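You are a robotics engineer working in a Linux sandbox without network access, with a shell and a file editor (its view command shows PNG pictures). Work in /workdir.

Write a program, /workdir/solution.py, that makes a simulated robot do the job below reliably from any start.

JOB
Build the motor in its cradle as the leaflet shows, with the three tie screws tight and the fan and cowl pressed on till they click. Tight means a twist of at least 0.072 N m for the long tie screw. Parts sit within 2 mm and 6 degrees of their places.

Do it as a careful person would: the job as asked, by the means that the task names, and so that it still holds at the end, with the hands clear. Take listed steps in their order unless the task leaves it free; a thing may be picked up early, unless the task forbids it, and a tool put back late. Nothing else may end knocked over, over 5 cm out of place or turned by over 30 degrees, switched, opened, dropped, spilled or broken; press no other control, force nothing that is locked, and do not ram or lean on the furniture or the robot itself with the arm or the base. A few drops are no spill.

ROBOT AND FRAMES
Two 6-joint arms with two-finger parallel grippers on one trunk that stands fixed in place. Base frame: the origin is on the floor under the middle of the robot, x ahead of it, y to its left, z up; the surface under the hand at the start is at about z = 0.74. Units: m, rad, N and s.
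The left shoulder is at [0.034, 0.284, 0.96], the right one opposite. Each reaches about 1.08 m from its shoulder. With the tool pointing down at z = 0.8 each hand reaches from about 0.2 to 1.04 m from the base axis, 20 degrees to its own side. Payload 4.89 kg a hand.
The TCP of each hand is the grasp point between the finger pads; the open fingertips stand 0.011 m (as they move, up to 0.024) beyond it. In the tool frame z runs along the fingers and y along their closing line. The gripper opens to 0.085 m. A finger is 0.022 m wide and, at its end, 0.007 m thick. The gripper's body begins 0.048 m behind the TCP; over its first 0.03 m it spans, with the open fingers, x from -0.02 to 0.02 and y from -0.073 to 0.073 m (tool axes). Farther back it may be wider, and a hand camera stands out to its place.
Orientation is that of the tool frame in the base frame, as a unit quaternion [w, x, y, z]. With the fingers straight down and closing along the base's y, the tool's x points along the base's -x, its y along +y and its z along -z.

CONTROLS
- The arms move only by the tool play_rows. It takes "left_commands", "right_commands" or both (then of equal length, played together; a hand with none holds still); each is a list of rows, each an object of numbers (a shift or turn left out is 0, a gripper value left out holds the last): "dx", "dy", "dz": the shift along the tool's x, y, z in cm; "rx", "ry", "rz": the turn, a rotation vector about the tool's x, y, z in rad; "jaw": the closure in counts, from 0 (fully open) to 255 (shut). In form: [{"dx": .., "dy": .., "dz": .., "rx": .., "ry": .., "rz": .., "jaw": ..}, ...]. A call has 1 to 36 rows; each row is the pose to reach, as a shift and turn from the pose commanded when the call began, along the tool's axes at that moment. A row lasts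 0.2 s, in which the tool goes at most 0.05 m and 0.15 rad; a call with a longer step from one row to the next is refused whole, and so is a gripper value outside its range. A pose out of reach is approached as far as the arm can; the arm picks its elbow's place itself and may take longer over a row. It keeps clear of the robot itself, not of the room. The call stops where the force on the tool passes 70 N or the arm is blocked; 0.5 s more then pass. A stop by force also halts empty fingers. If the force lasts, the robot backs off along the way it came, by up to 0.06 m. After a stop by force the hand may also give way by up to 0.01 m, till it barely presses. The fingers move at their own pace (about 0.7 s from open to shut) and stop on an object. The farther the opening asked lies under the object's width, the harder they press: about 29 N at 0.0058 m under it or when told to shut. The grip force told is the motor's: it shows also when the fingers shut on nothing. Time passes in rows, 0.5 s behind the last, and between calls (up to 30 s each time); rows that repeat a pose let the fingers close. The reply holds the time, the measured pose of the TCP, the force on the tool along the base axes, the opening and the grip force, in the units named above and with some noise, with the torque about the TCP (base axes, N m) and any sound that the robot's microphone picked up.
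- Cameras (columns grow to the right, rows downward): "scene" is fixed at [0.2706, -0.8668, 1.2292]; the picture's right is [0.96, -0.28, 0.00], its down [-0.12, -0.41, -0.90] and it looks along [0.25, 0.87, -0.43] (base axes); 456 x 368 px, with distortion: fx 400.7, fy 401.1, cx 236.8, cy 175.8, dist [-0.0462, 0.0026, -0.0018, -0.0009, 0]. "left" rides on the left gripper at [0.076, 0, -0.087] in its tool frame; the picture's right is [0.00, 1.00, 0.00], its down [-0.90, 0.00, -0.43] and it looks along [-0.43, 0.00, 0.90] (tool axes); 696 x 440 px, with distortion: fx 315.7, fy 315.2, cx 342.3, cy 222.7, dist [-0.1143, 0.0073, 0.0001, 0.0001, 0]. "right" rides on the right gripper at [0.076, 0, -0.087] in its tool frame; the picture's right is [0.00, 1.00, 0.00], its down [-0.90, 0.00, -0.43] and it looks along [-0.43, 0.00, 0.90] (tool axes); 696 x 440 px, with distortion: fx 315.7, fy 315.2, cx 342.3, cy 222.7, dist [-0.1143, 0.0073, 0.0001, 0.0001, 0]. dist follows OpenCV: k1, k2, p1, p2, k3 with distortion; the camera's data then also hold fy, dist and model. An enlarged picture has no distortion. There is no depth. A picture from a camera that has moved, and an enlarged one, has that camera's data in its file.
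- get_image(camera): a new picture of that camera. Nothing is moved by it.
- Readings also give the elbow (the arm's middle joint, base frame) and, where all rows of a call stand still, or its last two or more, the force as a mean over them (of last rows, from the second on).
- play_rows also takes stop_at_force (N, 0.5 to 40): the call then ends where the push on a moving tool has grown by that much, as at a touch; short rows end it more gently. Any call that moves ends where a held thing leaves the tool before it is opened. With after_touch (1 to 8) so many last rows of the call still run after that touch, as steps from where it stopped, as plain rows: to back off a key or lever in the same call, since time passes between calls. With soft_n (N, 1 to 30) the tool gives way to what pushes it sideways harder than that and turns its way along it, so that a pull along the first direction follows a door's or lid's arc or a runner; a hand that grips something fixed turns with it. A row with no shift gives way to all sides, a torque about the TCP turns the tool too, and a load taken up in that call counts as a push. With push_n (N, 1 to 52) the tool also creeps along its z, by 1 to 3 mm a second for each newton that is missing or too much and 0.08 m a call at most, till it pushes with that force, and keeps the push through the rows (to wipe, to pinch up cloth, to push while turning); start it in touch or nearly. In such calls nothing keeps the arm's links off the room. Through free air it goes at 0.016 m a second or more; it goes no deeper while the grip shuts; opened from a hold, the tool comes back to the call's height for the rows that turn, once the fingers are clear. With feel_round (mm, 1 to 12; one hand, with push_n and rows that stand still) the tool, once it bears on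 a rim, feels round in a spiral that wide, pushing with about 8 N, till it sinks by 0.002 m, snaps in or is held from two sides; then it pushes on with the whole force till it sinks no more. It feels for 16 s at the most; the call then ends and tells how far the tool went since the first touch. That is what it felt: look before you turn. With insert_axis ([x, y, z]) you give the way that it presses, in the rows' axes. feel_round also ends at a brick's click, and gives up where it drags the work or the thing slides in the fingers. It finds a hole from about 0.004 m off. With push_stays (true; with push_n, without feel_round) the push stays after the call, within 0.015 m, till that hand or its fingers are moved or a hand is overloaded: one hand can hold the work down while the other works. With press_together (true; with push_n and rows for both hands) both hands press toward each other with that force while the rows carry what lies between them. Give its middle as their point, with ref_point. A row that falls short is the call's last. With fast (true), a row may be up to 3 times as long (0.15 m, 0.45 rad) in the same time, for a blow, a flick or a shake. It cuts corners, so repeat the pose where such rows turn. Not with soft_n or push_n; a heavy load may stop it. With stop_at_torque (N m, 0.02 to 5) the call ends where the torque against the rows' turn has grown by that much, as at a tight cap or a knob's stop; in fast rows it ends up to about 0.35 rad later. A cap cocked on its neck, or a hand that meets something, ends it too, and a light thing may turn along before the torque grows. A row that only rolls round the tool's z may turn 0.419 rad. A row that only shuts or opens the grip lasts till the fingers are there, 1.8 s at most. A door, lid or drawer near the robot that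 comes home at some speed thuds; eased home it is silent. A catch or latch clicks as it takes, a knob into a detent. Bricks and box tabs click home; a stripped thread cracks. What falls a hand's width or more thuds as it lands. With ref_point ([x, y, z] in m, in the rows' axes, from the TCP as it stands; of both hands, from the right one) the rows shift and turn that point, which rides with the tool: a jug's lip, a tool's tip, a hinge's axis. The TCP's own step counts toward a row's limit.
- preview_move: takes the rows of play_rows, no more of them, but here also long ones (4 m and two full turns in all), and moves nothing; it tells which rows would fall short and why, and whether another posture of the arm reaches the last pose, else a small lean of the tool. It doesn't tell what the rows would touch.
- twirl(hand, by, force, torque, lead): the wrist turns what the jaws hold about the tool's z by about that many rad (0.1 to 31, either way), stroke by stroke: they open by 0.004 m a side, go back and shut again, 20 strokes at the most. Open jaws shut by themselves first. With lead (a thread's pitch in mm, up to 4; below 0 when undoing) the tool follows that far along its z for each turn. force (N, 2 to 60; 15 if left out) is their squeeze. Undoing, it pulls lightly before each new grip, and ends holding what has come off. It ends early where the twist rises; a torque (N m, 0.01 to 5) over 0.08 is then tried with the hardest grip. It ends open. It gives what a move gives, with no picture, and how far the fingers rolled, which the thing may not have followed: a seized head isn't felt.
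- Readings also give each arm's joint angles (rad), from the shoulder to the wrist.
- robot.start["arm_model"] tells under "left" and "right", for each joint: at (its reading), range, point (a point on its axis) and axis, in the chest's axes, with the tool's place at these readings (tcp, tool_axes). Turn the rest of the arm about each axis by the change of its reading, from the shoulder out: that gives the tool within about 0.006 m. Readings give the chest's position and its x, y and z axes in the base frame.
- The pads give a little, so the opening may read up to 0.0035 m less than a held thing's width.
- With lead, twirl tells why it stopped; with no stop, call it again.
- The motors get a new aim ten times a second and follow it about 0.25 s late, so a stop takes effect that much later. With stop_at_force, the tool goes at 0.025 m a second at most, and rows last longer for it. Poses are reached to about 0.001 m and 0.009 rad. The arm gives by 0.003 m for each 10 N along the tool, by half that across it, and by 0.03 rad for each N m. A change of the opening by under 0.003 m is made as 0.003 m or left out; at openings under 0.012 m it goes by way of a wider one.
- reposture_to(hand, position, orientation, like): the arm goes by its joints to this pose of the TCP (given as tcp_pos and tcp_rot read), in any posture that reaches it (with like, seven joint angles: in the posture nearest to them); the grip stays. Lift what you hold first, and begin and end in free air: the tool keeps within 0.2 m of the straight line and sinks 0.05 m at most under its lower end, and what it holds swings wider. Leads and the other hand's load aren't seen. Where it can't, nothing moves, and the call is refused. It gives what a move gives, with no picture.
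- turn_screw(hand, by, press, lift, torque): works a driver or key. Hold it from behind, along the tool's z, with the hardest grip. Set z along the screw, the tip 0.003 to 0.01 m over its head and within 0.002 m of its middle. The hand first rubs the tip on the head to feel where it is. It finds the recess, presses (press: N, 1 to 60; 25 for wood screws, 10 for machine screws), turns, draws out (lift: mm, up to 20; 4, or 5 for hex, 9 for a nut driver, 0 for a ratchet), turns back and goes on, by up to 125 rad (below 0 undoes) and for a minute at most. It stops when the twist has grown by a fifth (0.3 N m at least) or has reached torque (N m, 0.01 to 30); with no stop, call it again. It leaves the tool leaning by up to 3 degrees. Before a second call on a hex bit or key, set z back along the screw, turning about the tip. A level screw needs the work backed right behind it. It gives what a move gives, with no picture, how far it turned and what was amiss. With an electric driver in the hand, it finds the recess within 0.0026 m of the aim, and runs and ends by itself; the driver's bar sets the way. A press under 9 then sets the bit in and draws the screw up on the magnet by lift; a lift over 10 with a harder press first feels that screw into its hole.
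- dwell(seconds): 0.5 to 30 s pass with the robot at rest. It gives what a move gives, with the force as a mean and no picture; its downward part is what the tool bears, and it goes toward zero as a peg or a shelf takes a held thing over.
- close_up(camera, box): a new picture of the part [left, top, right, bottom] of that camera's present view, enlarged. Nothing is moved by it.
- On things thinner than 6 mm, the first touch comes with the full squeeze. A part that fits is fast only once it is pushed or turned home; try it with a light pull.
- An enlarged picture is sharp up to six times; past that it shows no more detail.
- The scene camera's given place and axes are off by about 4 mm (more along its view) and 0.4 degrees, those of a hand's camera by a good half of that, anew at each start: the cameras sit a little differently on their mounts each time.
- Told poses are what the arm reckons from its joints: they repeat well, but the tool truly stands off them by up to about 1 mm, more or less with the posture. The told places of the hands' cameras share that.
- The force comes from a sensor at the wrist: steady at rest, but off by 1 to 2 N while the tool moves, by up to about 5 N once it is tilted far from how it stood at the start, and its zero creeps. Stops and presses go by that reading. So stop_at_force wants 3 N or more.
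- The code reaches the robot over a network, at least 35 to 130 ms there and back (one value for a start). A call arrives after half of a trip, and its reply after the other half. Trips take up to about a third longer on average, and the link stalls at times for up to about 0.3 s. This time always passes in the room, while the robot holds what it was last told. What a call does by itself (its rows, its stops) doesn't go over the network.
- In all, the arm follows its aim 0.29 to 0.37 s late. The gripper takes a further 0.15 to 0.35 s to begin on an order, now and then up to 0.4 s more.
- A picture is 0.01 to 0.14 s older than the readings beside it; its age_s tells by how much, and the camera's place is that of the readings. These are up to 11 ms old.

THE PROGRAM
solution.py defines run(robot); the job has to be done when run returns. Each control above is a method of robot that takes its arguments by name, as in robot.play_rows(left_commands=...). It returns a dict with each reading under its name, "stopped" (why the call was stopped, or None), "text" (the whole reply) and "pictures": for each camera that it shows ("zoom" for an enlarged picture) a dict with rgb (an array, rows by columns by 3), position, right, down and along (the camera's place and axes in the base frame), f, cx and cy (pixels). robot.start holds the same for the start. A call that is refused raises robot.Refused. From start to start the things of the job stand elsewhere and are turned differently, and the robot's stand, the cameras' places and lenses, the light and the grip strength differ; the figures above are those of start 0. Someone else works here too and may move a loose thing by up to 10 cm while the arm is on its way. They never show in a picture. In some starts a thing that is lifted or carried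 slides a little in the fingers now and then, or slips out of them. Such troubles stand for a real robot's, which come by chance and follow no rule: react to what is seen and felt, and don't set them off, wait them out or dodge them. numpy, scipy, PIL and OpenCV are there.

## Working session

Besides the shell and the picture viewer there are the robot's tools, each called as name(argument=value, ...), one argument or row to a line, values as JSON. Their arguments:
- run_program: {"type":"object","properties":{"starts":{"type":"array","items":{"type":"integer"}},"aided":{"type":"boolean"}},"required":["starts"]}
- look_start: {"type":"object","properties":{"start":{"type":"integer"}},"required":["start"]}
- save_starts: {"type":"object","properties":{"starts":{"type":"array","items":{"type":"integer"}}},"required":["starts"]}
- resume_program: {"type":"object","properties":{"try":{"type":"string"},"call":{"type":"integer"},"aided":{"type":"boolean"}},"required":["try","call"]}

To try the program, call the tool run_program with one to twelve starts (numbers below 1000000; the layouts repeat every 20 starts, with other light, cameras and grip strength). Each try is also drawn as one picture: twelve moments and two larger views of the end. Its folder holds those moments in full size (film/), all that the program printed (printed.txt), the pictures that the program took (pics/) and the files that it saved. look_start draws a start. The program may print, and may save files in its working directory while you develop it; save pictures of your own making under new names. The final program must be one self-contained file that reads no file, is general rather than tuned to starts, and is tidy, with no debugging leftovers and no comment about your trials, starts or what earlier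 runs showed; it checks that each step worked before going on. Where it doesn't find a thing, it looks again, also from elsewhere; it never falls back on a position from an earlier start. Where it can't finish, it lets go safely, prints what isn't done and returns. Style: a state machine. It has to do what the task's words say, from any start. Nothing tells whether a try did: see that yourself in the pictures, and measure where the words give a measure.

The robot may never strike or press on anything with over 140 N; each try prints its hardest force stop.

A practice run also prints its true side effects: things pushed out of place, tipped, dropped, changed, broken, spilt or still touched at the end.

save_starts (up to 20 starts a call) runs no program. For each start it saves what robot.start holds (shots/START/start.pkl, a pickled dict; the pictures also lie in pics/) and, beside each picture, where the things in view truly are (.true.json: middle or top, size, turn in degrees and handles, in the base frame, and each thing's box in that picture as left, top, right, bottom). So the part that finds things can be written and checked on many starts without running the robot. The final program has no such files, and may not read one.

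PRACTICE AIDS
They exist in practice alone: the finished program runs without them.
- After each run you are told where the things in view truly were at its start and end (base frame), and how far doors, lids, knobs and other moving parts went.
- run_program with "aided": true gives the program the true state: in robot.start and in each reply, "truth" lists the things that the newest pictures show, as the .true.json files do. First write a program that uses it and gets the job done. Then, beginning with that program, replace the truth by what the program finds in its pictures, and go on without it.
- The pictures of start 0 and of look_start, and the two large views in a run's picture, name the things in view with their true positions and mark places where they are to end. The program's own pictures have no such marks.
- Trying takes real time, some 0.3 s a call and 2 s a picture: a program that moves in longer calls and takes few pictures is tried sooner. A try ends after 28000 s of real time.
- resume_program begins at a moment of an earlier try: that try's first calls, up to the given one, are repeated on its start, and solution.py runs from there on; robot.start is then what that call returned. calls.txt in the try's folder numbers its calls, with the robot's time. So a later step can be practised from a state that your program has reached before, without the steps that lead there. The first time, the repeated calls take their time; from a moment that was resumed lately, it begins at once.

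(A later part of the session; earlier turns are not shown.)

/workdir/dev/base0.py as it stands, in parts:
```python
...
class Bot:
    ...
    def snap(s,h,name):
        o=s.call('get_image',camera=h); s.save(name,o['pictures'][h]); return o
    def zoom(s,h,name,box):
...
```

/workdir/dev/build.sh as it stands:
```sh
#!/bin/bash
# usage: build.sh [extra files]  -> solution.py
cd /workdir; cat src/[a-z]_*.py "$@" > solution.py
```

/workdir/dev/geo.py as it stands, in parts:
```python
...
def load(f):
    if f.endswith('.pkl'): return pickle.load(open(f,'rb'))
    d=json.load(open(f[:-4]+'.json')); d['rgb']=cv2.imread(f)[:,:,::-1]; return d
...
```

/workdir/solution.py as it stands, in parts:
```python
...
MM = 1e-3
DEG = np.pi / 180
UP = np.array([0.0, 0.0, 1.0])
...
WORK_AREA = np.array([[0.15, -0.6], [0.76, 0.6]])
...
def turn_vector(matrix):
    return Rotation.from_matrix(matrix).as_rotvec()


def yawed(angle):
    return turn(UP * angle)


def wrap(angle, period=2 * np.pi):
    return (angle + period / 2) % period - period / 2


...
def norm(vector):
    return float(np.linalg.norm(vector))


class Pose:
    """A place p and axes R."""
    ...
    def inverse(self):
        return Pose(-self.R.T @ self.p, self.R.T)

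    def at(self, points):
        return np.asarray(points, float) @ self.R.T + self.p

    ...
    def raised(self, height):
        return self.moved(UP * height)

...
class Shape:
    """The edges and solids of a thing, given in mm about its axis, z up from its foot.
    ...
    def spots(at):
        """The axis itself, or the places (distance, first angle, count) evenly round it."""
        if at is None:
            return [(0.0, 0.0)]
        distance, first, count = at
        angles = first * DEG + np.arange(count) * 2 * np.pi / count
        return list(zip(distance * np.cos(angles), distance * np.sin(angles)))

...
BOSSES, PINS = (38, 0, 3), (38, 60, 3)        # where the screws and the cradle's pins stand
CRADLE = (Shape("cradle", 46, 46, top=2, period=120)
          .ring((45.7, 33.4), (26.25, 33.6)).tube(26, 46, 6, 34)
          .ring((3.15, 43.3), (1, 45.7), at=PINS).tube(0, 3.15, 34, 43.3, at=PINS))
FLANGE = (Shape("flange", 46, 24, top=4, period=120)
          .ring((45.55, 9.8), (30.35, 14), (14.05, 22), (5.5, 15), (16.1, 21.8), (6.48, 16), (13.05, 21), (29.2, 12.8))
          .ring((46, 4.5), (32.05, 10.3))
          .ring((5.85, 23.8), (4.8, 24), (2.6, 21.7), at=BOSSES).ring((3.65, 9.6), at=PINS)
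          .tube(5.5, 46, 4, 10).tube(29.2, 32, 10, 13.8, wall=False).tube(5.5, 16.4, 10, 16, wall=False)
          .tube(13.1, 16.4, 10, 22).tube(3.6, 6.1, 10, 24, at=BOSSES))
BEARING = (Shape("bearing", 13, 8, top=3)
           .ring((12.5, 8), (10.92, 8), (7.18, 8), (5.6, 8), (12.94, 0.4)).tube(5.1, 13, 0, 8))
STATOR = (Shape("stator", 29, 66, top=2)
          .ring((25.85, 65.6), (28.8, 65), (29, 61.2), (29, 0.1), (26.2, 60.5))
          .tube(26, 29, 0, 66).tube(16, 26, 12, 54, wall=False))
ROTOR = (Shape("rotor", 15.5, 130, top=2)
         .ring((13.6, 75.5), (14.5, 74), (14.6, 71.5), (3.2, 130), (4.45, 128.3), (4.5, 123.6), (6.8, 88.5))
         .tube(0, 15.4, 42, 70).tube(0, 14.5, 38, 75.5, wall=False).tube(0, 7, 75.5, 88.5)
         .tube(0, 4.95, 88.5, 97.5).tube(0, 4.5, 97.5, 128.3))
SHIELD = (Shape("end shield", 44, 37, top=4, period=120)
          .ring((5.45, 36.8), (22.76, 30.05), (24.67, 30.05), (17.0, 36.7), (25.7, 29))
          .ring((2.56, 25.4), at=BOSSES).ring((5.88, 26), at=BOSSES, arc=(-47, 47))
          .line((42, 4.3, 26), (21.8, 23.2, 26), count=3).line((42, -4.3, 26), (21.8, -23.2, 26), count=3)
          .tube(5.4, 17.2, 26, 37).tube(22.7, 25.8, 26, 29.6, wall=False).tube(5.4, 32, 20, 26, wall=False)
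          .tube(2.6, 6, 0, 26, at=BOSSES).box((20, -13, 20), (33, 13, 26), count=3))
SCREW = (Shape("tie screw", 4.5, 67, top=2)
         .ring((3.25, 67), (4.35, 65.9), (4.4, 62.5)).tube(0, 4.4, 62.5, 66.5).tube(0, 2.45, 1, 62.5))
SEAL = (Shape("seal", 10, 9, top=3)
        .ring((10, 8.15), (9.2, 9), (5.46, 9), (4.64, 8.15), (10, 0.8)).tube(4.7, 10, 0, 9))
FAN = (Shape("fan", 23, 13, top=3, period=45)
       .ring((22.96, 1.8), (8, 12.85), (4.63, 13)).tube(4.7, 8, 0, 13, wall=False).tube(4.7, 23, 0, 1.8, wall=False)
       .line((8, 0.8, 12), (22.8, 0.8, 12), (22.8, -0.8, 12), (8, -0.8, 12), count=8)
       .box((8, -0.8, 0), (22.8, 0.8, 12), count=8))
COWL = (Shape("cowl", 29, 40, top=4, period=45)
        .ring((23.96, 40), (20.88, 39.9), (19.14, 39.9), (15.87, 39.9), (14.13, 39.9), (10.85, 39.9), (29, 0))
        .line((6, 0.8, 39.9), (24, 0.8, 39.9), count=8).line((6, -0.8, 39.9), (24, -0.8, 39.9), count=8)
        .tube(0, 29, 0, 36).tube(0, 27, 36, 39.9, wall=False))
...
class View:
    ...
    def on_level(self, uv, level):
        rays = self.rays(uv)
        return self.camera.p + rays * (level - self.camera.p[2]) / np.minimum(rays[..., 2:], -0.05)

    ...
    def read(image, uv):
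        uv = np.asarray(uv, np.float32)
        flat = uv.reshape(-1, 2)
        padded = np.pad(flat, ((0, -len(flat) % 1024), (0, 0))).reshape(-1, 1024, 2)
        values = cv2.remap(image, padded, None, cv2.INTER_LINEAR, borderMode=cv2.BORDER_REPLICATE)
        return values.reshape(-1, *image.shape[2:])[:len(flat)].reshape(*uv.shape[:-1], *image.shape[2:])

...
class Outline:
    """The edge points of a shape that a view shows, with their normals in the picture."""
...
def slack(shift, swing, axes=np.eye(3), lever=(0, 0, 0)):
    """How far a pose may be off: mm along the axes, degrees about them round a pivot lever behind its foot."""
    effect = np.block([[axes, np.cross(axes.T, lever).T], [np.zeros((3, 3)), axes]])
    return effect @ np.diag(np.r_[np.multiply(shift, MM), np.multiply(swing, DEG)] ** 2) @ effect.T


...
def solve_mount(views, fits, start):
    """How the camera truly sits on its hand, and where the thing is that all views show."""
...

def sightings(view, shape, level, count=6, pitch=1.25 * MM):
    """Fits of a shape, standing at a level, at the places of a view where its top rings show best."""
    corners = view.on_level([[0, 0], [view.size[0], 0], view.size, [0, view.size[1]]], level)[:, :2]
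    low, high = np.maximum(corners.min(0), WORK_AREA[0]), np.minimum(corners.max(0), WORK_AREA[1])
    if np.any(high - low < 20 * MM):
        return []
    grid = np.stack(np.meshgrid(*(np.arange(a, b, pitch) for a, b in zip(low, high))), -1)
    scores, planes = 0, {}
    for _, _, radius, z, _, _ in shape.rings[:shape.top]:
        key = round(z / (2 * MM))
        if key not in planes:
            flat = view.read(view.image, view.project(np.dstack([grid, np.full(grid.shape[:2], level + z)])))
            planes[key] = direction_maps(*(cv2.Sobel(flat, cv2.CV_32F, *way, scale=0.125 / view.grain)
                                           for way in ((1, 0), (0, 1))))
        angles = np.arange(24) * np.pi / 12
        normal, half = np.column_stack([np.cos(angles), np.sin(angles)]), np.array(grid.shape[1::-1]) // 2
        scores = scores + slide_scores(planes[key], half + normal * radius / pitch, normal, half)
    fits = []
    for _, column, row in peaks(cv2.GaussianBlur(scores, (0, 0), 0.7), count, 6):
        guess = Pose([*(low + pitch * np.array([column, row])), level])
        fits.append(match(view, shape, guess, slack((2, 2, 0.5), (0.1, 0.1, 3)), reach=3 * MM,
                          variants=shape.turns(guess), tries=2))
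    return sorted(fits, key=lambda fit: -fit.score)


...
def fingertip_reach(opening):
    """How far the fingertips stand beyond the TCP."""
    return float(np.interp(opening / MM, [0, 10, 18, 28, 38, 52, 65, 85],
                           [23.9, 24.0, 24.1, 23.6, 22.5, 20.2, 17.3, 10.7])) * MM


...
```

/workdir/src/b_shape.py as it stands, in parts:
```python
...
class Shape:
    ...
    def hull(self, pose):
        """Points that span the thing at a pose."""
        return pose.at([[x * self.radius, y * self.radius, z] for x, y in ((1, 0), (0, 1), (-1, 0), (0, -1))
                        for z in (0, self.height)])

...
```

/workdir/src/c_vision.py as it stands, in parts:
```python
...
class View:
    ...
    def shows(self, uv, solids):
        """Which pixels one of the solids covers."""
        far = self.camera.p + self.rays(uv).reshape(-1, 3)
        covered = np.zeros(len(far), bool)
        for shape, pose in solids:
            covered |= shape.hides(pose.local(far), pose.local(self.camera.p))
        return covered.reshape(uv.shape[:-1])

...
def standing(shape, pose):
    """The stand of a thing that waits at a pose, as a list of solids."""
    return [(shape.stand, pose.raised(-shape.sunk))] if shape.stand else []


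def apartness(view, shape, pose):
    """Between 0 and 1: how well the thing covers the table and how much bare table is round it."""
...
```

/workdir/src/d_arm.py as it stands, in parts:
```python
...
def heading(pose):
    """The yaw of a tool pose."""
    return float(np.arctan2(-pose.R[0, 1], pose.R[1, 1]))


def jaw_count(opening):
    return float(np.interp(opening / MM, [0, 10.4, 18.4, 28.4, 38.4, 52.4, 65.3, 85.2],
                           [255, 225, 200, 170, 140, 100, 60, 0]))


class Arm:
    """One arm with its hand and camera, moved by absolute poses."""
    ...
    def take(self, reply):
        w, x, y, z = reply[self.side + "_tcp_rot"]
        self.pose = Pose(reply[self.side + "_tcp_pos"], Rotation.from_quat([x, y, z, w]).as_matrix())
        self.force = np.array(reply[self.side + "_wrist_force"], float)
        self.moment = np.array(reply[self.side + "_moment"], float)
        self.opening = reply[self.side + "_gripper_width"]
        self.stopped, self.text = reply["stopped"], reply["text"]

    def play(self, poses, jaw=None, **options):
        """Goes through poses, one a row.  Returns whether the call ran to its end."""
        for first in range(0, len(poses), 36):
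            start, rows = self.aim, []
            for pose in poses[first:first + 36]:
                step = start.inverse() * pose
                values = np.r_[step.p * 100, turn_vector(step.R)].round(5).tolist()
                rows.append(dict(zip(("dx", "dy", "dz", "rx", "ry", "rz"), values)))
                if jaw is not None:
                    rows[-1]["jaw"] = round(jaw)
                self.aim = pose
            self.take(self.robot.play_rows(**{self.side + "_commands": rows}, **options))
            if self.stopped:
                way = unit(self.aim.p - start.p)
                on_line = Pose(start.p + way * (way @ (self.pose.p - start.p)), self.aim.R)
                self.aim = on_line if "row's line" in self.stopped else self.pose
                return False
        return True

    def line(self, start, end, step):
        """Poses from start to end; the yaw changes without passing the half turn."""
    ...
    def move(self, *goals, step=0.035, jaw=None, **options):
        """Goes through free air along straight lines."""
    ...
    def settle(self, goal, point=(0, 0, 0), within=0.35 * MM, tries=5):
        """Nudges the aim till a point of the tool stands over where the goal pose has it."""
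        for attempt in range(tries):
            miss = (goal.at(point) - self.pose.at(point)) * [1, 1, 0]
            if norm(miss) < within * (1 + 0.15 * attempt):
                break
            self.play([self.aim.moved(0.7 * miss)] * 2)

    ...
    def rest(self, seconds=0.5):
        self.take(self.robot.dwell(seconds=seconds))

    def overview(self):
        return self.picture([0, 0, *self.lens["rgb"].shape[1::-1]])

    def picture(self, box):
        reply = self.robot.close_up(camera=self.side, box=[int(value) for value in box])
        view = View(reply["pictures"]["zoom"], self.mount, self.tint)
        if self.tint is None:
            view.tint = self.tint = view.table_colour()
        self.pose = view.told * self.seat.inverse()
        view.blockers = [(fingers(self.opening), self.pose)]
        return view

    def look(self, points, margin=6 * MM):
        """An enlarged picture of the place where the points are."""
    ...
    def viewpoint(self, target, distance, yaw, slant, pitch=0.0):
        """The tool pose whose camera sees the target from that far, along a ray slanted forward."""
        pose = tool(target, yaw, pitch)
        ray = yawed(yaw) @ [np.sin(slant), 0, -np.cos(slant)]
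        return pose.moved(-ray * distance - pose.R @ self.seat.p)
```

```bash
cd /workdir && python3 - <<'EOF'
s=open('src/d_arm.py').read()
s=s.replace("        self.pose = view.told * self.seat.inverse()\n","")
open('src/d_arm.py','w').write(s)
EOF
cat > src/e_bench.py <<'EOF'
# --------------------------------------------------------------------- bench

COUNTS = {CRADLE: 1, FLANGE: 1, BEARING: 2, STATOR: 1, ROTOR: 1, SHIELD: 1, SCREW: 3, DRIVER: 1, SEAL: 1, FAN: 1,
          COWL: 1}


class Thing:
    def __init__(self, shape, pose, worth=0.0):
        self.shape, self.pose, self.worth = shape, pose, worth

    def overlaps(self, other):
        return norm((self.pose.p - other.pose.p)[:2]) < 0.8 * (self.shape.radius + other.shape.radius)


def underside(opening):
    """Points on the lowest faces of the gripper, its camera and the wrist, in the tool frame."""
    half, tip = opening / 2 / MM, fingertip_reach(opening) / MM
    faces = [(-11, 11, half, half + 7, tip), (-11, 11, half, half + 14, tip - 6), (-20, 20, half, half + 30, -12),
             (-20, 20, 0, 73, -28), (-55, 100, 0, 20, -80), (-38, 38, 0, 38, -95), (-110, 110, 0, 110, -185)]
    points = [(x, side * y, z) for x0, x1, y0, y1, z in faces for side in (-1, 1)
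              for x in np.linspace(x0, x1, 9) for y in np.linspace(y0, y1, 5)]
    return np.array(points) * MM


class Bench:
    """What is known to be on the table: waiting things, their stands, and the motor as far as it is built."""

    def __init__(self):
        self.loose, self.built, self.stands = [], [], []

    def having(self, shape):
        return [thing for thing in self.loose if thing.shape is shape]

    def missing(self):
        known = [thing.shape for thing in self.loose + self.built]
        return [shape for shape, count in COUNTS.items() if known.count(shape) < count]

    def topmost(self, shape):
        return [thing for thing in self.built if thing.shape is shape][-1]

    def solids(self, but=None):
        things = [thing for thing in self.loose + self.built + self.stands if thing is not but]
        return ([(thing.shape, thing.pose) for thing in things]
                + [stand for thing in self.loose for stand in standing(thing.shape, thing.pose)])

    def learn(self, view, table, shapes):
        """Takes in the things of these shapes that a view shows; the best fit explains a place."""
        seen = []
        for shape in shapes:
            for fit in sightings(view, shape, table, COUNTS[shape] + 3):
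                apart = 0.8 if shape is SCREW else apartness(view, shape, fit.pose)
                if fit.score > 0.42 and fit.score * apart > 0.3:
                    seen.append(Thing(shape, fit.pose, fit.score * apart))
        kept = []
        for thing in sorted(self.loose + seen, key=lambda thing: -thing.worth):
            alike = sum(other.shape is thing.shape for other in kept + self.built)
            if alike < COUNTS[thing.shape] and not any(thing.overlaps(other) for other in kept + self.built):
                kept.append(thing)
        self.loose = kept

    def riddles(self, view, table):
        """The corners of each patch on the table that no known thing explains, the largest first."""
        uv = np.stack(np.meshgrid(*(np.arange(0.0, size, 2) for size in view.size)), -1)
        ground = view.on_level(uv, table)
        bare = view.bare(uv)
        known = cv2.dilate(np.uint8(view.shows(uv, self.solids() + view.blockers)), np.ones((7, 7), np.uint8))
        _, labels = cv2.connectedComponents(np.uint8(~bare))
        beyond = np.unique(labels[~np.all((ground[..., :2] > WORK_AREA[0]) & (ground[..., :2] < WORK_AREA[1]), -1)])
        count, labels = cv2.connectedComponents(np.uint8(~bare & (known == 0) & ~np.isin(labels, beyond)))
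        patches = sorted((ground[labels == k] for k in range(1, count)), key=len, reverse=True)
        return [np.array([[x, y, table] for x in (p[:, 0].min(), p[:, 0].max()) for y in (p[:, 1].min(), p[:, 1].max())])
                for p in patches if len(p) >= 12]

    def posts(self, but=None):
        """All solids as upright cylinders: x, y, radius and top."""
        rows = []
        for shape, pose in self.solids(but):
            rows += [[*pose.at([x, y, 0])[:2], outer, pose.p[2] + top] for x, y, _, outer, _, top in shape.tubes]
            rows += [[*pose.at(axes @ (low + high) / 2)[:2], norm((high - low)[:2]) / 2, pose.p[2] + high[2]]
                     for low, high, axes in shape.boxes]
        return np.array(rows).reshape(-1, 4)


def gaps(points, posts):
    """How far each point is beside and above each post."""
    beside = np.linalg.norm(points[:, None, :2] - posts[:, :2], axis=-1) - posts[:, 2]
    return beside, points[:, None, 2] - posts[:, 3]


def clearance(points, posts):
    return float(np.maximum(*gaps(points, posts)).min(initial=1.0))
EOF
cat > src/f_task.py <<'EOF'
# ---------------------------------------------------------------------- steps

class Step:
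    """How one part is taken and set.  Lengths are given in mm, angles in degrees.

    width, tips: the width that is gripped and the fingertips' height on the part.
    grips: the first hand yaw against the part that leaves the fingers room, and how it repeats.
    base, spot: the built part that it is aimed at, and the place on that.
    seat, lead: the height of its foot over the table when built, and how much higher it first meets the motor.
    press: the opening and the force with which the fingertips push it home.
    """

    def __init__(self, shape, side, width, tips, base, seat, lead, grips=(0, 0), spot=(0, 0), press=None, spare=14):
        self.shape, self.side, self.base, self.press = shape, side, base, press
        self.width, self.tips, self.seat, self.lead = width * MM, tips * MM, seat * MM, lead * MM
        self.grips, self.spot = np.multiply(grips, DEG), np.array([*spot, 0]) * MM
        self.opening = min(self.width + spare * MM, 0.085)


STEPS = [
    Step(FLANGE, "left", 32.8, 14.8, CRADLE, 30, 12, grips=(0, 60), spare=10),
    Step(BEARING, "left", 26, 4, FLANGE, 46, 6, press=(12, 25)),
    Step(STATOR, "left", 58, 48, FLANGE, 40, 14),
    Step(ROTOR, "left", 9, 105, STATOR, 21, 85),
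    Step(BEARING, "left", 26, 2, ROTOR, 110, 42, press=(12, 25)),
    Step(SHIELD, "right", 34.4, 31, ROTOR, 86, 46),
    *(Step(SCREW, "right", 8.8, 60.5, SHIELD, 54, 58, spot=spot) for spot in Shape.spots(BOSSES)),
    Step(SEAL, "right", 20, 2, ROTOR, 123, 29, press=(12, 25)),
    Step(FAN, "right", 46, 2, ROTOR, 132, 20, grips=(22.5, 45), press=(12, 30)),
    Step(COWL, "right", 58, 20, SHIELD, 112, 40, press=(0, 30)),
]
LOOKOUTS = [(0.36, 0.24, 1.12), (0.45, 0.2, 1.14), (0.4, 0.38, 1.1), (0.4, 0.08, 1.1)]
PARK = (0.4, 0.36, 1.1)
CALIBRATION = [(0.26, 0, 0, 0), (0.2, 0, 12, 0), (0.21, 90, 30, 0), (0.21, -90, 10, 0), (0.23, 130, 35, 0),
               (0.24, 45, 55, 30), (0.22, 0, 35, 0)]      # distance, yaw, slant and pitch of the views of the cradle
SURE = 0.42                                               # the score of a fit that can be trusted


class Trouble(Exception):
    """Something that the job can't go on with."""


class Builder:
    """The state machine: each state is a method that returns the next state."""

    def __init__(self, robot):
        self.robot = robot
        self.arms = {side: Arm(robot, side) for side in ("left", "right")}
        self.arm = self.arms["left"]
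        self.bench = Bench()
        self.todo = list(STEPS)
        self.thing = None                                  # the part in work
        self.hold = None                                   # its pose in the tool frame while it is held

    def run(self):
        state = self.survey
        while state:
            state = state()

    @property
    def step(self):
        return self.todo[0]

    # ------------------------------------------------------------ moving about

    def mirrored(self, place):
        return tool(np.multiply(place, [1, 1 if self.arm.side == "left" else -1, 1]))

    def use(self, side):
        """Hands the work to an arm and parks the other."""
        if side != self.arm.side:
            self.travel(self.mirrored(PARK))
            self.arm = self.arms[side]

    def travel(self, goal, opening=None):
        """Goes up as far as the things on the way need, across, and down to the goal."""
        arm, posts = self.arm, self.bench.posts(self.thing if self.hold else None)
        body = underside(max(arm.opening, opening or 0))
        if self.hold:
            body = np.vstack([body, self.thing.shape.hull(self.hold)])
        level = max(arm.aim.p[2], goal.p[2])
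        for pose in arm.line(arm.aim, goal, 0.015):
            points = pose.at(body)
            beside, above = gaps(points, posts)
            level = max(level, pose.p[2] + 10 * MM - above[beside < 15 * MM].min(initial=1.0))
        way = [pose.raised(level - pose.p[2]) for pose in (arm.aim, goal)] + [goal]
        return arm.move(*way, jaw=None if opening is None else jaw_count(opening))

    def over(self, pose, yaw, height, opening):
        """The tool pose with the fingertips that high over a part's foot."""
        return tool(pose.p + UP * (height + fingertip_reach(opening)), yaw)

    def measure(self, thing, shift, reach, view=None, swing=(0.2, 0.2, 4), lever=(0, 0, 0)):
        """Fits a thing anew near where it was; a sure fit replaces its pose."""
        view = view or self.arm.look(thing.shape.hull(thing.pose), reach + 3 * MM)
        blockers = self.bench.solids(thing)
        fit = match(view, thing.shape, thing.pose, slack(shift, swing, lever=lever), blockers, reach)
        if fit.score > SURE:
            thing.pose = fit.pose
        return fit.score > SURE

    # ------------------------------------------------------- getting to know it

    def survey(self):
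        for place in LOOKOUTS:
            for side in self.arms:
                if not self.bench.missing():
                    return self.calibrate
                self.use(side)
                arm = self.arm
                self.travel(self.mirrored(place))
                wide = arm.picture([110, 0, 574, 293])
                self.bench.learn(wide, arm.table, [shape for shape in COUNTS if shape not in (SCREW, DRIVER)])
                if side == "right" or place is not LOOKOUTS[0]:
                    whole = arm.overview()
                    self.bench.learn(whole, arm.table, [shape for shape in self.bench.missing() if shape is not SCREW])
                    for corners in self.bench.riddles(wide, arm.table)[:4]:
                        if self.bench.missing():
                            self.bench.learn(arm.look(corners, 10 * MM), arm.table, self.bench.missing())
        if self.bench.missing():
            raise Trouble("not found: " + ", ".join(shape.name for shape in self.bench.missing()))
        return self.calibrate

    def calibrate(self):
        """Finds how each camera sits on its hand from views of the cradle."""
        cradle = self.bench.having(CRADLE)[0]
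        for side in ("right", "left"):
            self.use(side)
            arm, views, fits = self.arm, [], []
            for distance, yaw, slant, pitch in CALIBRATION:
                angles = np.array([yaw if side == "right" else -yaw, slant, pitch]) * DEG
                pose = arm.viewpoint(cradle.pose.at(UP * 0.034), distance, *angles)
                if clearance(pose.at(underside(arm.opening)), self.bench.posts()) < 12 * MM or not self.travel(pose):
                    continue
                view = arm.look(CRADLE.hull(cradle.pose), 8 * MM)
                fit = match(view, CRADLE, cradle.pose, slack((3, 3, 3), (0.3, 0.3, 3)), self.bench.solids(cradle), 9 * MM)
                if fit.score > SURE:
                    views.append(view)
                    fits.append(fit)
            if len(views) < 3:
                raise Trouble("the cradle doesn't show well enough to calibrate the cameras")
            arm.mount, cradle.pose = solve_mount(views, fits, cradle.pose)
            arm.table = cradle.pose.p[2]
        self.bench.loose.remove(cradle)
        self.bench.built.append(cradle)
        self.bench.stands.append(Thing(PLATE, cradle.pose))
        return self.choose

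    # ---------------------------------------------------------- taking a part

    def choose(self):
        if not self.todo:
            return self.finish
        self.use(self.step.side)
        self.thing = self.bench.having(self.step.shape)[0]
        self.thing.pose.p[2] = self.arm.table + self.step.shape.sunk
        return self.locate

    def grip_pose(self):
        """The hand's pose on the part that leaves most room and turns the wrist least."""
        step, pose = self.step, self.thing.pose
        first, period = step.grips
        yaws = wrap(pose.yaw + first, period) + period * np.arange(-3, 4) if period else np.arange(-6, 7) * 15 * DEG
        posts, body = self.bench.posts(self.thing), underside(step.opening)
        poses = [self.over(pose, yaw, step.tips, step.width) for yaw in yaws if abs(yaw) < 100 * DEG]
        return max(poses, key=lambda hand: min(clearance(hand.at(body), posts), 12 * MM) - abs(heading(hand)) * MM)

    def locate(self):
        arm, step, thing = self.arm, self.step, self.thing
        high = max(thing.shape.height + 30 * MM, 85 * MM)
        self.travel(self.grip_pose().raised(high - step.tips), step.opening)
        if not self.measure(thing, (3, 3, 0.3), 14 * MM):
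            raise Trouble("lost sight of the " + thing.shape.name)
        self.travel(self.grip_pose().raised(thing.shape.height + 14 * MM - step.tips))
        if not self.measure(thing, (2, 2, 0.3), 4 * MM):
            raise Trouble("lost sight of the " + thing.shape.name)
        return self.grip

    def grip(self):
        arm, step, thing = self.arm, self.step, self.thing
        goal = self.grip_pose()
        arm.move(goal.raised(arm.aim.p[2] - goal.p[2]))
        arm.move(goal, step=0.005, stop_at_force=6)
        arm.settle(goal)
        arm.grip(0)
        if abs(arm.opening - step.width + 1.5 * MM) > 3 * MM:
            raise Trouble("missed the " + thing.shape.name)
        self.hold = arm.pose.inverse() * thing.pose
        self.hold.p[1] -= self.hold.at(UP * step.tips)[1]
        self.bench.stands += [Thing(*stand) for stand in standing(thing.shape, thing.pose)]
        self.bench.loose.remove(thing)
        arm.move(arm.aim.raised((thing.shape.stand.height if thing.shape.stand else 0) + 10 * MM), step=0.01)
        return self.carry

    # --------------------------------------------------------- setting a part

    def hand_for(self, height):
        """The hand's pose that holds the part over its place, with its foot that high over its seat."""
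        step, base = self.step, self.bench.topmost(self.step.base)
        place = base.pose.at(step.spot + UP * min(step.seat + step.lead + self.arm.table - base.pose.p[2], base.shape.height))
        place[2] = self.arm.table + step.seat + height
        flat = Pose(self.hold.p, self.hold.R)
        if step.shape.period:
            keyed = self.bench.topmost(CRADLE if step.shape is FLANGE else FLANGE)
            yaw = keyed.pose.yaw + wrap(-keyed.pose.yaw - heading(flat.inverse()), step.shape.period)
        else:
            wanted = wrap(np.arctan2(step.spot[1], step.spot[0]) + base.pose.yaw, np.pi) if step.spot.any() else 0
            yaw = wanted - heading(flat.inverse())
        return Pose(place, yawed(yaw)) * flat.inverse()

    def check_hold(self, view):
        arm, step = self.arm, self.step
        guess = arm.pose * self.hold
        spread = slack((1, 0.3, 0.5), (0.3, 1, 2), arm.pose.R, -UP * (step.tips + 3 * MM))
        fit = match(view, step.shape, guess, spread)
        if fit.score > SURE:
            self.hold = arm.pose.inverse() * fit.pose
        return fit.score > SURE

    def carry(self):
        arm, step = self.arm, self.step
        base = self.bench.topmost(step.base)
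        self.travel(self.hand_for(step.lead + 20 * MM))
        entry = (self.hand_for(step.lead) * self.hold).p
        around = np.array([[x, y, 0] for x in (-1, 1) for y in (-1, 1)]) * min(base.shape.radius, 0.032)
        view = arm.look(np.vstack([step.shape.hull(arm.pose * self.hold), entry + around]), 3 * MM)
        if not self.check_hold(view):
            raise Trouble("the " + step.shape.name + " doesn't show in the fingers")
        view.blockers.append((step.shape, arm.pose * self.hold))
        self.measure(base, (1, 1, 0.3), 3 * MM, view, swing=(0.2, 0.2, 1))
        return self.insert

    def insert(self):
        arm, step = self.arm, self.step
        start = self.hand_for(step.lead + 3 * MM)
        arm.move(start, step=0.01)
        arm.settle(start, self.hold.p)
        arm.move(arm.aim.raised(-step.lead - 3 * MM - 12 * MM), step=0.0015, stop_at_force=8)
        arm.rest()
        self.thing.pose = arm.pose * self.hold
        arm.grip(step.opening)
        self.hold = None
        self.bench.built.append(self.thing)
        return self.press if step.press else self.check

    def press(self):
        arm, step, thing = self.arm, self.step, self.thing
        opening, force = step.press[0] * MM, step.press[1]
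        start = self.over(thing.pose, heading(arm.aim), thing.shape.height + 5 * MM, opening)
        arm.move(start)
        arm.grip(opening)
        arm.move(start.raised(-20 * MM), step=0.001, stop_at_force=force)
        arm.rest()
        thing.pose.p[2] = arm.pose.p[2] - fingertip_reach(arm.opening) - thing.shape.height
        return self.check

    def check(self):
        arm, step, thing = self.arm, self.step, self.thing
        top = self.bench.posts()[:, 3]
        arm.move(arm.aim.raised(thing.shape.height + 25 * MM - step.tips), jaw=None)
        arm.grip(0.07)
        self.measure(thing, (1, 1, 1), 4 * MM)
        self.todo.pop(0)
        return self.choose

    def finish(self):
        self.travel(self.mirrored(PARK))


def run(robot):
    Builder(robot).run()
EOF
cat > dev/log.py <<'EOF'


# ===== development logging (not part of the final file)
import pickle as _pk, os as _os, time as _time, traceback as _tb, re as _re
np.set_printoptions(precision=2, suppress=True, linewidth=200)
_S = {'n': 0, 'b': None, 'calls': 0, 't': 0, 'truth': None}
_LOG = open('log.txt', 'w')
def _p(*a):
    print(*a, file=_LOG); _LOG.flush()
def _f(p):
    return '(%.1f %.1f %.1f)' % tuple((np.asarray(p) - [0, 0, 0.74]) * 1000)
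def _tv(pose):
    return '(%.1f %.1f)' % (pose.R[0, 2] / DEG, pose.R[1, 2] / DEG)
class _Robot:
    def __init__(s, r): s.r = r; s.start = r.start; s.Refused = r.Refused
    def __getattr__(s, name):
        def call(**k):
            _S['calls'] += 1
            try: rep = getattr(s.r, name)(**k)
            except s.r.Refused as e:
                _p('  #%d %s REFUSED %s' % (_S['calls'], name, e)); raise
            _S['t'] = rep.get('time_s', _S['t'])
            if rep.get('truth'): _S['truth'] = rep['truth']
            if name in ('close_up', 'get_image', 'preview_move'):
                if name == 'preview_move': _p('  preview', rep['text'][:300])
                return rep
            side = k.get('hand') or ('left' if 'left_commands' in k else 'right' if 'right_commands' in k else _S['b'].arm.side)
            rows = k.get(side + '_commands', [])
            opt = {a: b for a, b in k.items() if 'commands' not in a and a != 'hand'}
            w, x, y, z = rep[side + '_tcp_rot']; P = Pose(rep[side + '_tcp_pos'], Rotation.from_quat([x, y, z, w]).as_matrix())
            extra = [l for l in rep['text'].split('\n') if not _re.match(r'(time_s|left_|right_|chest|truth|left joints|right joints)', l) and l.strip()]
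            _p('  #%d t%.0f %s %s n%d %s -> %s h%.1f lean%s F%s M%s w%.1f g%.0f %s' % (_S['calls'], _S['t'], side[0], name, len(rows), opt or '', _f(P.p), heading(P) / DEG, _tv(P),
               rep[side + '_wrist_force'], rep[side + '_moment'], rep[side + '_gripper_width'] * 1000, rep[side + '_finger_force'], ' | '.join(extra)[:600]))
            return rep
        return call
def _draw(view, shape, fit, guess, blockers, tag):
    im = np.clip(view.image, 0, 255).astype(np.uint8)[:, :, ::-1].copy()
    for u, v in Outline(view, shape, fit.pose, blockers, spacing=7).uv: cv2.circle(im, (int(round(u)), int(round(v))), 1, (0, 0, 255), -1)
    _S['n'] += 1; name = 'm%03d_%s_%s.jpg' % (_S['n'], tag, shape.name.split()[-1])
    cv2.putText(im, '%.2f' % fit.score, (3, 32), 0, 0.6, (255, 0, 0), 2); cv2.imwrite(name, im); return name
_match = match
def match(view, shape, guess, spread, blockers=(), *a, **k):
    fit = _match(view, shape, guess, spread, blockers, *a, **k)
    import sys
    who = sys._getframe(1).f_code.co_name
    if who != 'sightings':
        name = _draw(view, shape, fit, guess, blockers, _S.get('state', ''))
        _pk.dump(dict(call=view.call, camera=(view.camera.p, view.camera.R), shape=shape.name, guess=(guess.p, guess.R), fit=(fit.pose.p, fit.pose.R), spread=spread, tint=view.tint,
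                      tool=view.tool, opening=view.opening, blockers=[(s.name, p.p, p.R) for s, p in [*blockers, *view.blockers[1:]]], who=who), open(name[:-4] + '.pkl', 'wb'))
        _p('   fit %s %s score %.2f at %s yaw %.1f tilt %s moved %s dyaw %.1f' % (name[:4], shape.name, fit.score, _f(fit.pose.p), fit.pose.yaw / DEG, _tv(fit.pose), (fit.pose.p - guess.p) * 1000, wrap(fit.pose.yaw - guess.yaw) / DEG), who)
    return fit
_picture = Arm.picture
def _pic(self, box):
    v = _picture(self, box); v.call = _S['calls']; v.tool = (self.pose.p, self.pose.R); v.opening = self.opening; return v
Arm.picture = _pic
def _wrap(name):
    f = getattr(Builder, name)
    def g(self, *a, **k):
        _S['state'] = name
        _p('== %s %s  (call %d, t %.0f)' % (name, self.todo[0].shape.name if self.todo else '', _S['calls'], _S['t']))
        if name in ('choose', 'locate', 'carry', 'tighten', 'insert'): _save(self, name)
        if STOP(self, name): return None
        r = f(self, *a, **k)
        if name == 'survey': _p('   ', [(t.shape.name, _f(t.pose.p), round(t.worth, 2)) for t in self.bench.loose])
        if name == 'calibrate': _p('   ', [(s, a.mount.p * 1000, turn_vector(a.mount.R) * 1000, a.table) for s, a in self.arms.items()])
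        if self.hold: _p('    hold', self.hold.p * 1000, _tv(self.hold))
        return r
    g.__name__ = name; setattr(Builder, name, g)
_NAMES = {id(v): k for k, v in globals().items() if isinstance(v, Shape)}
class _P(_pk.Pickler):
    def persistent_id(s, o):
        if isinstance(o, Shape) and id(o) in _NAMES: return ('shape', _NAMES[id(o)])
        if isinstance(o, Step): return ('step', STEPS.index(o))
        if isinstance(o, _Robot): return ('robot', 0)
        if isinstance(o, type) and o.__name__ in globals() and globals()[o.__name__] is o and o is not Rotation: return ('class', o.__name__)
class _U(_pk.Unpickler):
    def persistent_load(s, i): return {'shape': globals().get, 'class': globals().get, 'step': STEPS.__getitem__, 'robot': lambda _: _S['robot']}[i[0]](i[1])
def _save(b, name):
    _P(open('s%03d_%s.pkl' % (_S['calls'], name), 'wb')).dump(b.__dict__)
for _n in ('survey calibrate choose locate grip carry insert press check finish tighten seek regrip recover give_up unjam search').split():
    if hasattr(Builder, _n): _wrap(_n)
def run(robot):
    robot = _S['robot'] = _Robot(robot)
    try:
        if RESUME:
            b = Builder.__new__(Builder); b.__dict__ = _U(open(RESUME, 'rb')).load(); _S['b'] = b
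            name = _os.path.basename(RESUME)[:-4]; _S['calls'] = int(name[1:].split('_')[0])
            first = getattr(b, name.split('_', 1)[1])
            if 'HOOK' in globals(): first = HOOK(b) or first
            b.survey = first
        else:
            b = _S['b'] = Builder(robot)
        b.run()
    except Exception:
        _p(_tb.format_exc()); print(_tb.format_exc()[-600:])
    print('calls', _S['calls'], 't', _S['t'], 'todo', [s.shape.name for s in b.todo])
EOF
cat > dev/cfg.py <<'EOF'
RESUME = None
def STOP(b, name): return name == 'choose' and len(b.todo) <= 6
EOF
dev/build.sh dev/log.py dev/cfg.py && python3 -c "exec(open('solution.py').read())" && rm -f log.txt
```

```text
(no output)
```

run_program(
  starts=[1],
  aided=true,
)

```text
start 1: the program ran to its end; ended at 226 s after 127 calls; force stops 0; side effects: none; picture: runs/011_start1/film.png
truly, at the start (base frame, m): round motor flange middle [0.348, 0.099, 0.752], turned -71.0 degrees; small sealed bearing middle [0.305, 0.277, 0.744], turned -58.0 degrees; small sealed bearing middle [0.29, 0.336, 0.744], turned -80.0 degrees; finned motor stator middle [0.529, 0.172, 0.773], turned -95.0 degrees; motor rotor middle [0.495, 0.315, 0.81], turned -90.0 degrees; motor end shield middle [0.393, -0.08, 0.759], turned -129.0 degrees; rubber shaft seal middle [0.365, -0.192, 0.744], turned -101.0 degrees; long tie screw middle [0.525, -0.127, 0.776], turned -90.0 degrees; long tie screw middle [0.525, -0.165, 0.776], turned -90.0 degrees; long tie screw middle [0.525, -0.203, 0.776], turned -90.0 degrees; cooling fan middle [0.378, -0.248, 0.746], turned -97.0 degrees; fan cowl middle [0.313, -0.338, 0.76], turned -63.0 degrees; cross screwdriver middle [0.518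, -0.295, 0.845], turned 102.0 degrees; leaflet middle [0.754, 0.113, 0.873], turned -72.0 degrees; ear defenders middle [0.805, 0.475, 0.781], turned -75.0 degrees; masking tape middle [0.805, -0.335, 0.752], turned -84.0 degrees
truly, at the end (base frame, m): round motor flange middle [0.455, 0.025, 0.783], turned -90.0 degrees; small sealed bearing middle [0.29, 0.336, 0.744], turned -80.0 degrees; finned motor stator middle [0.455, 0.025, 0.814], turned -95.0 degrees; motor rotor middle [0.455, 0.025, 0.82], turned -90.0 degrees; motor end shield middle [0.393, -0.08, 0.759], turned -129.0 degrees; rubber shaft seal middle [0.365, -0.192, 0.744], turned -101.0 degrees; long tie screw middle [0.525, -0.127, 0.776], turned -90.0 degrees; long tie screw middle [0.525, -0.165, 0.776], turned -90.0 degrees; long tie screw middle [0.525, -0.203, 0.776], turned -90.0 degrees; cooling fan middle [0.378, -0.248, 0.746], turned -97.0 degrees; fan cowl middle [0.313, -0.338, 0.76], turned -63.0 degrees; cross screwdriver middle [0.518, -0.295, 0.845], turned 102.0 degrees
Traceback (most recent call last):
  File "solution.py", line 1111, in run
    b.run()
    ~~~~~^^
  File "solution.py", line 805, in run
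    state = state()
  File "solution.py", line 1081, in g
    r = f(self, *a, **k)
  File "solution.py", line 934, in grip
    raise Trouble("missed the " + thing.shape.name)
<run_path>.Trouble: missed the bearing

calls 127 t 225.5 todo ['bearing', 'end shield', 'tie screw', 'tie screw', 'tie screw', 'seal', 'fan', 'cowl']
```

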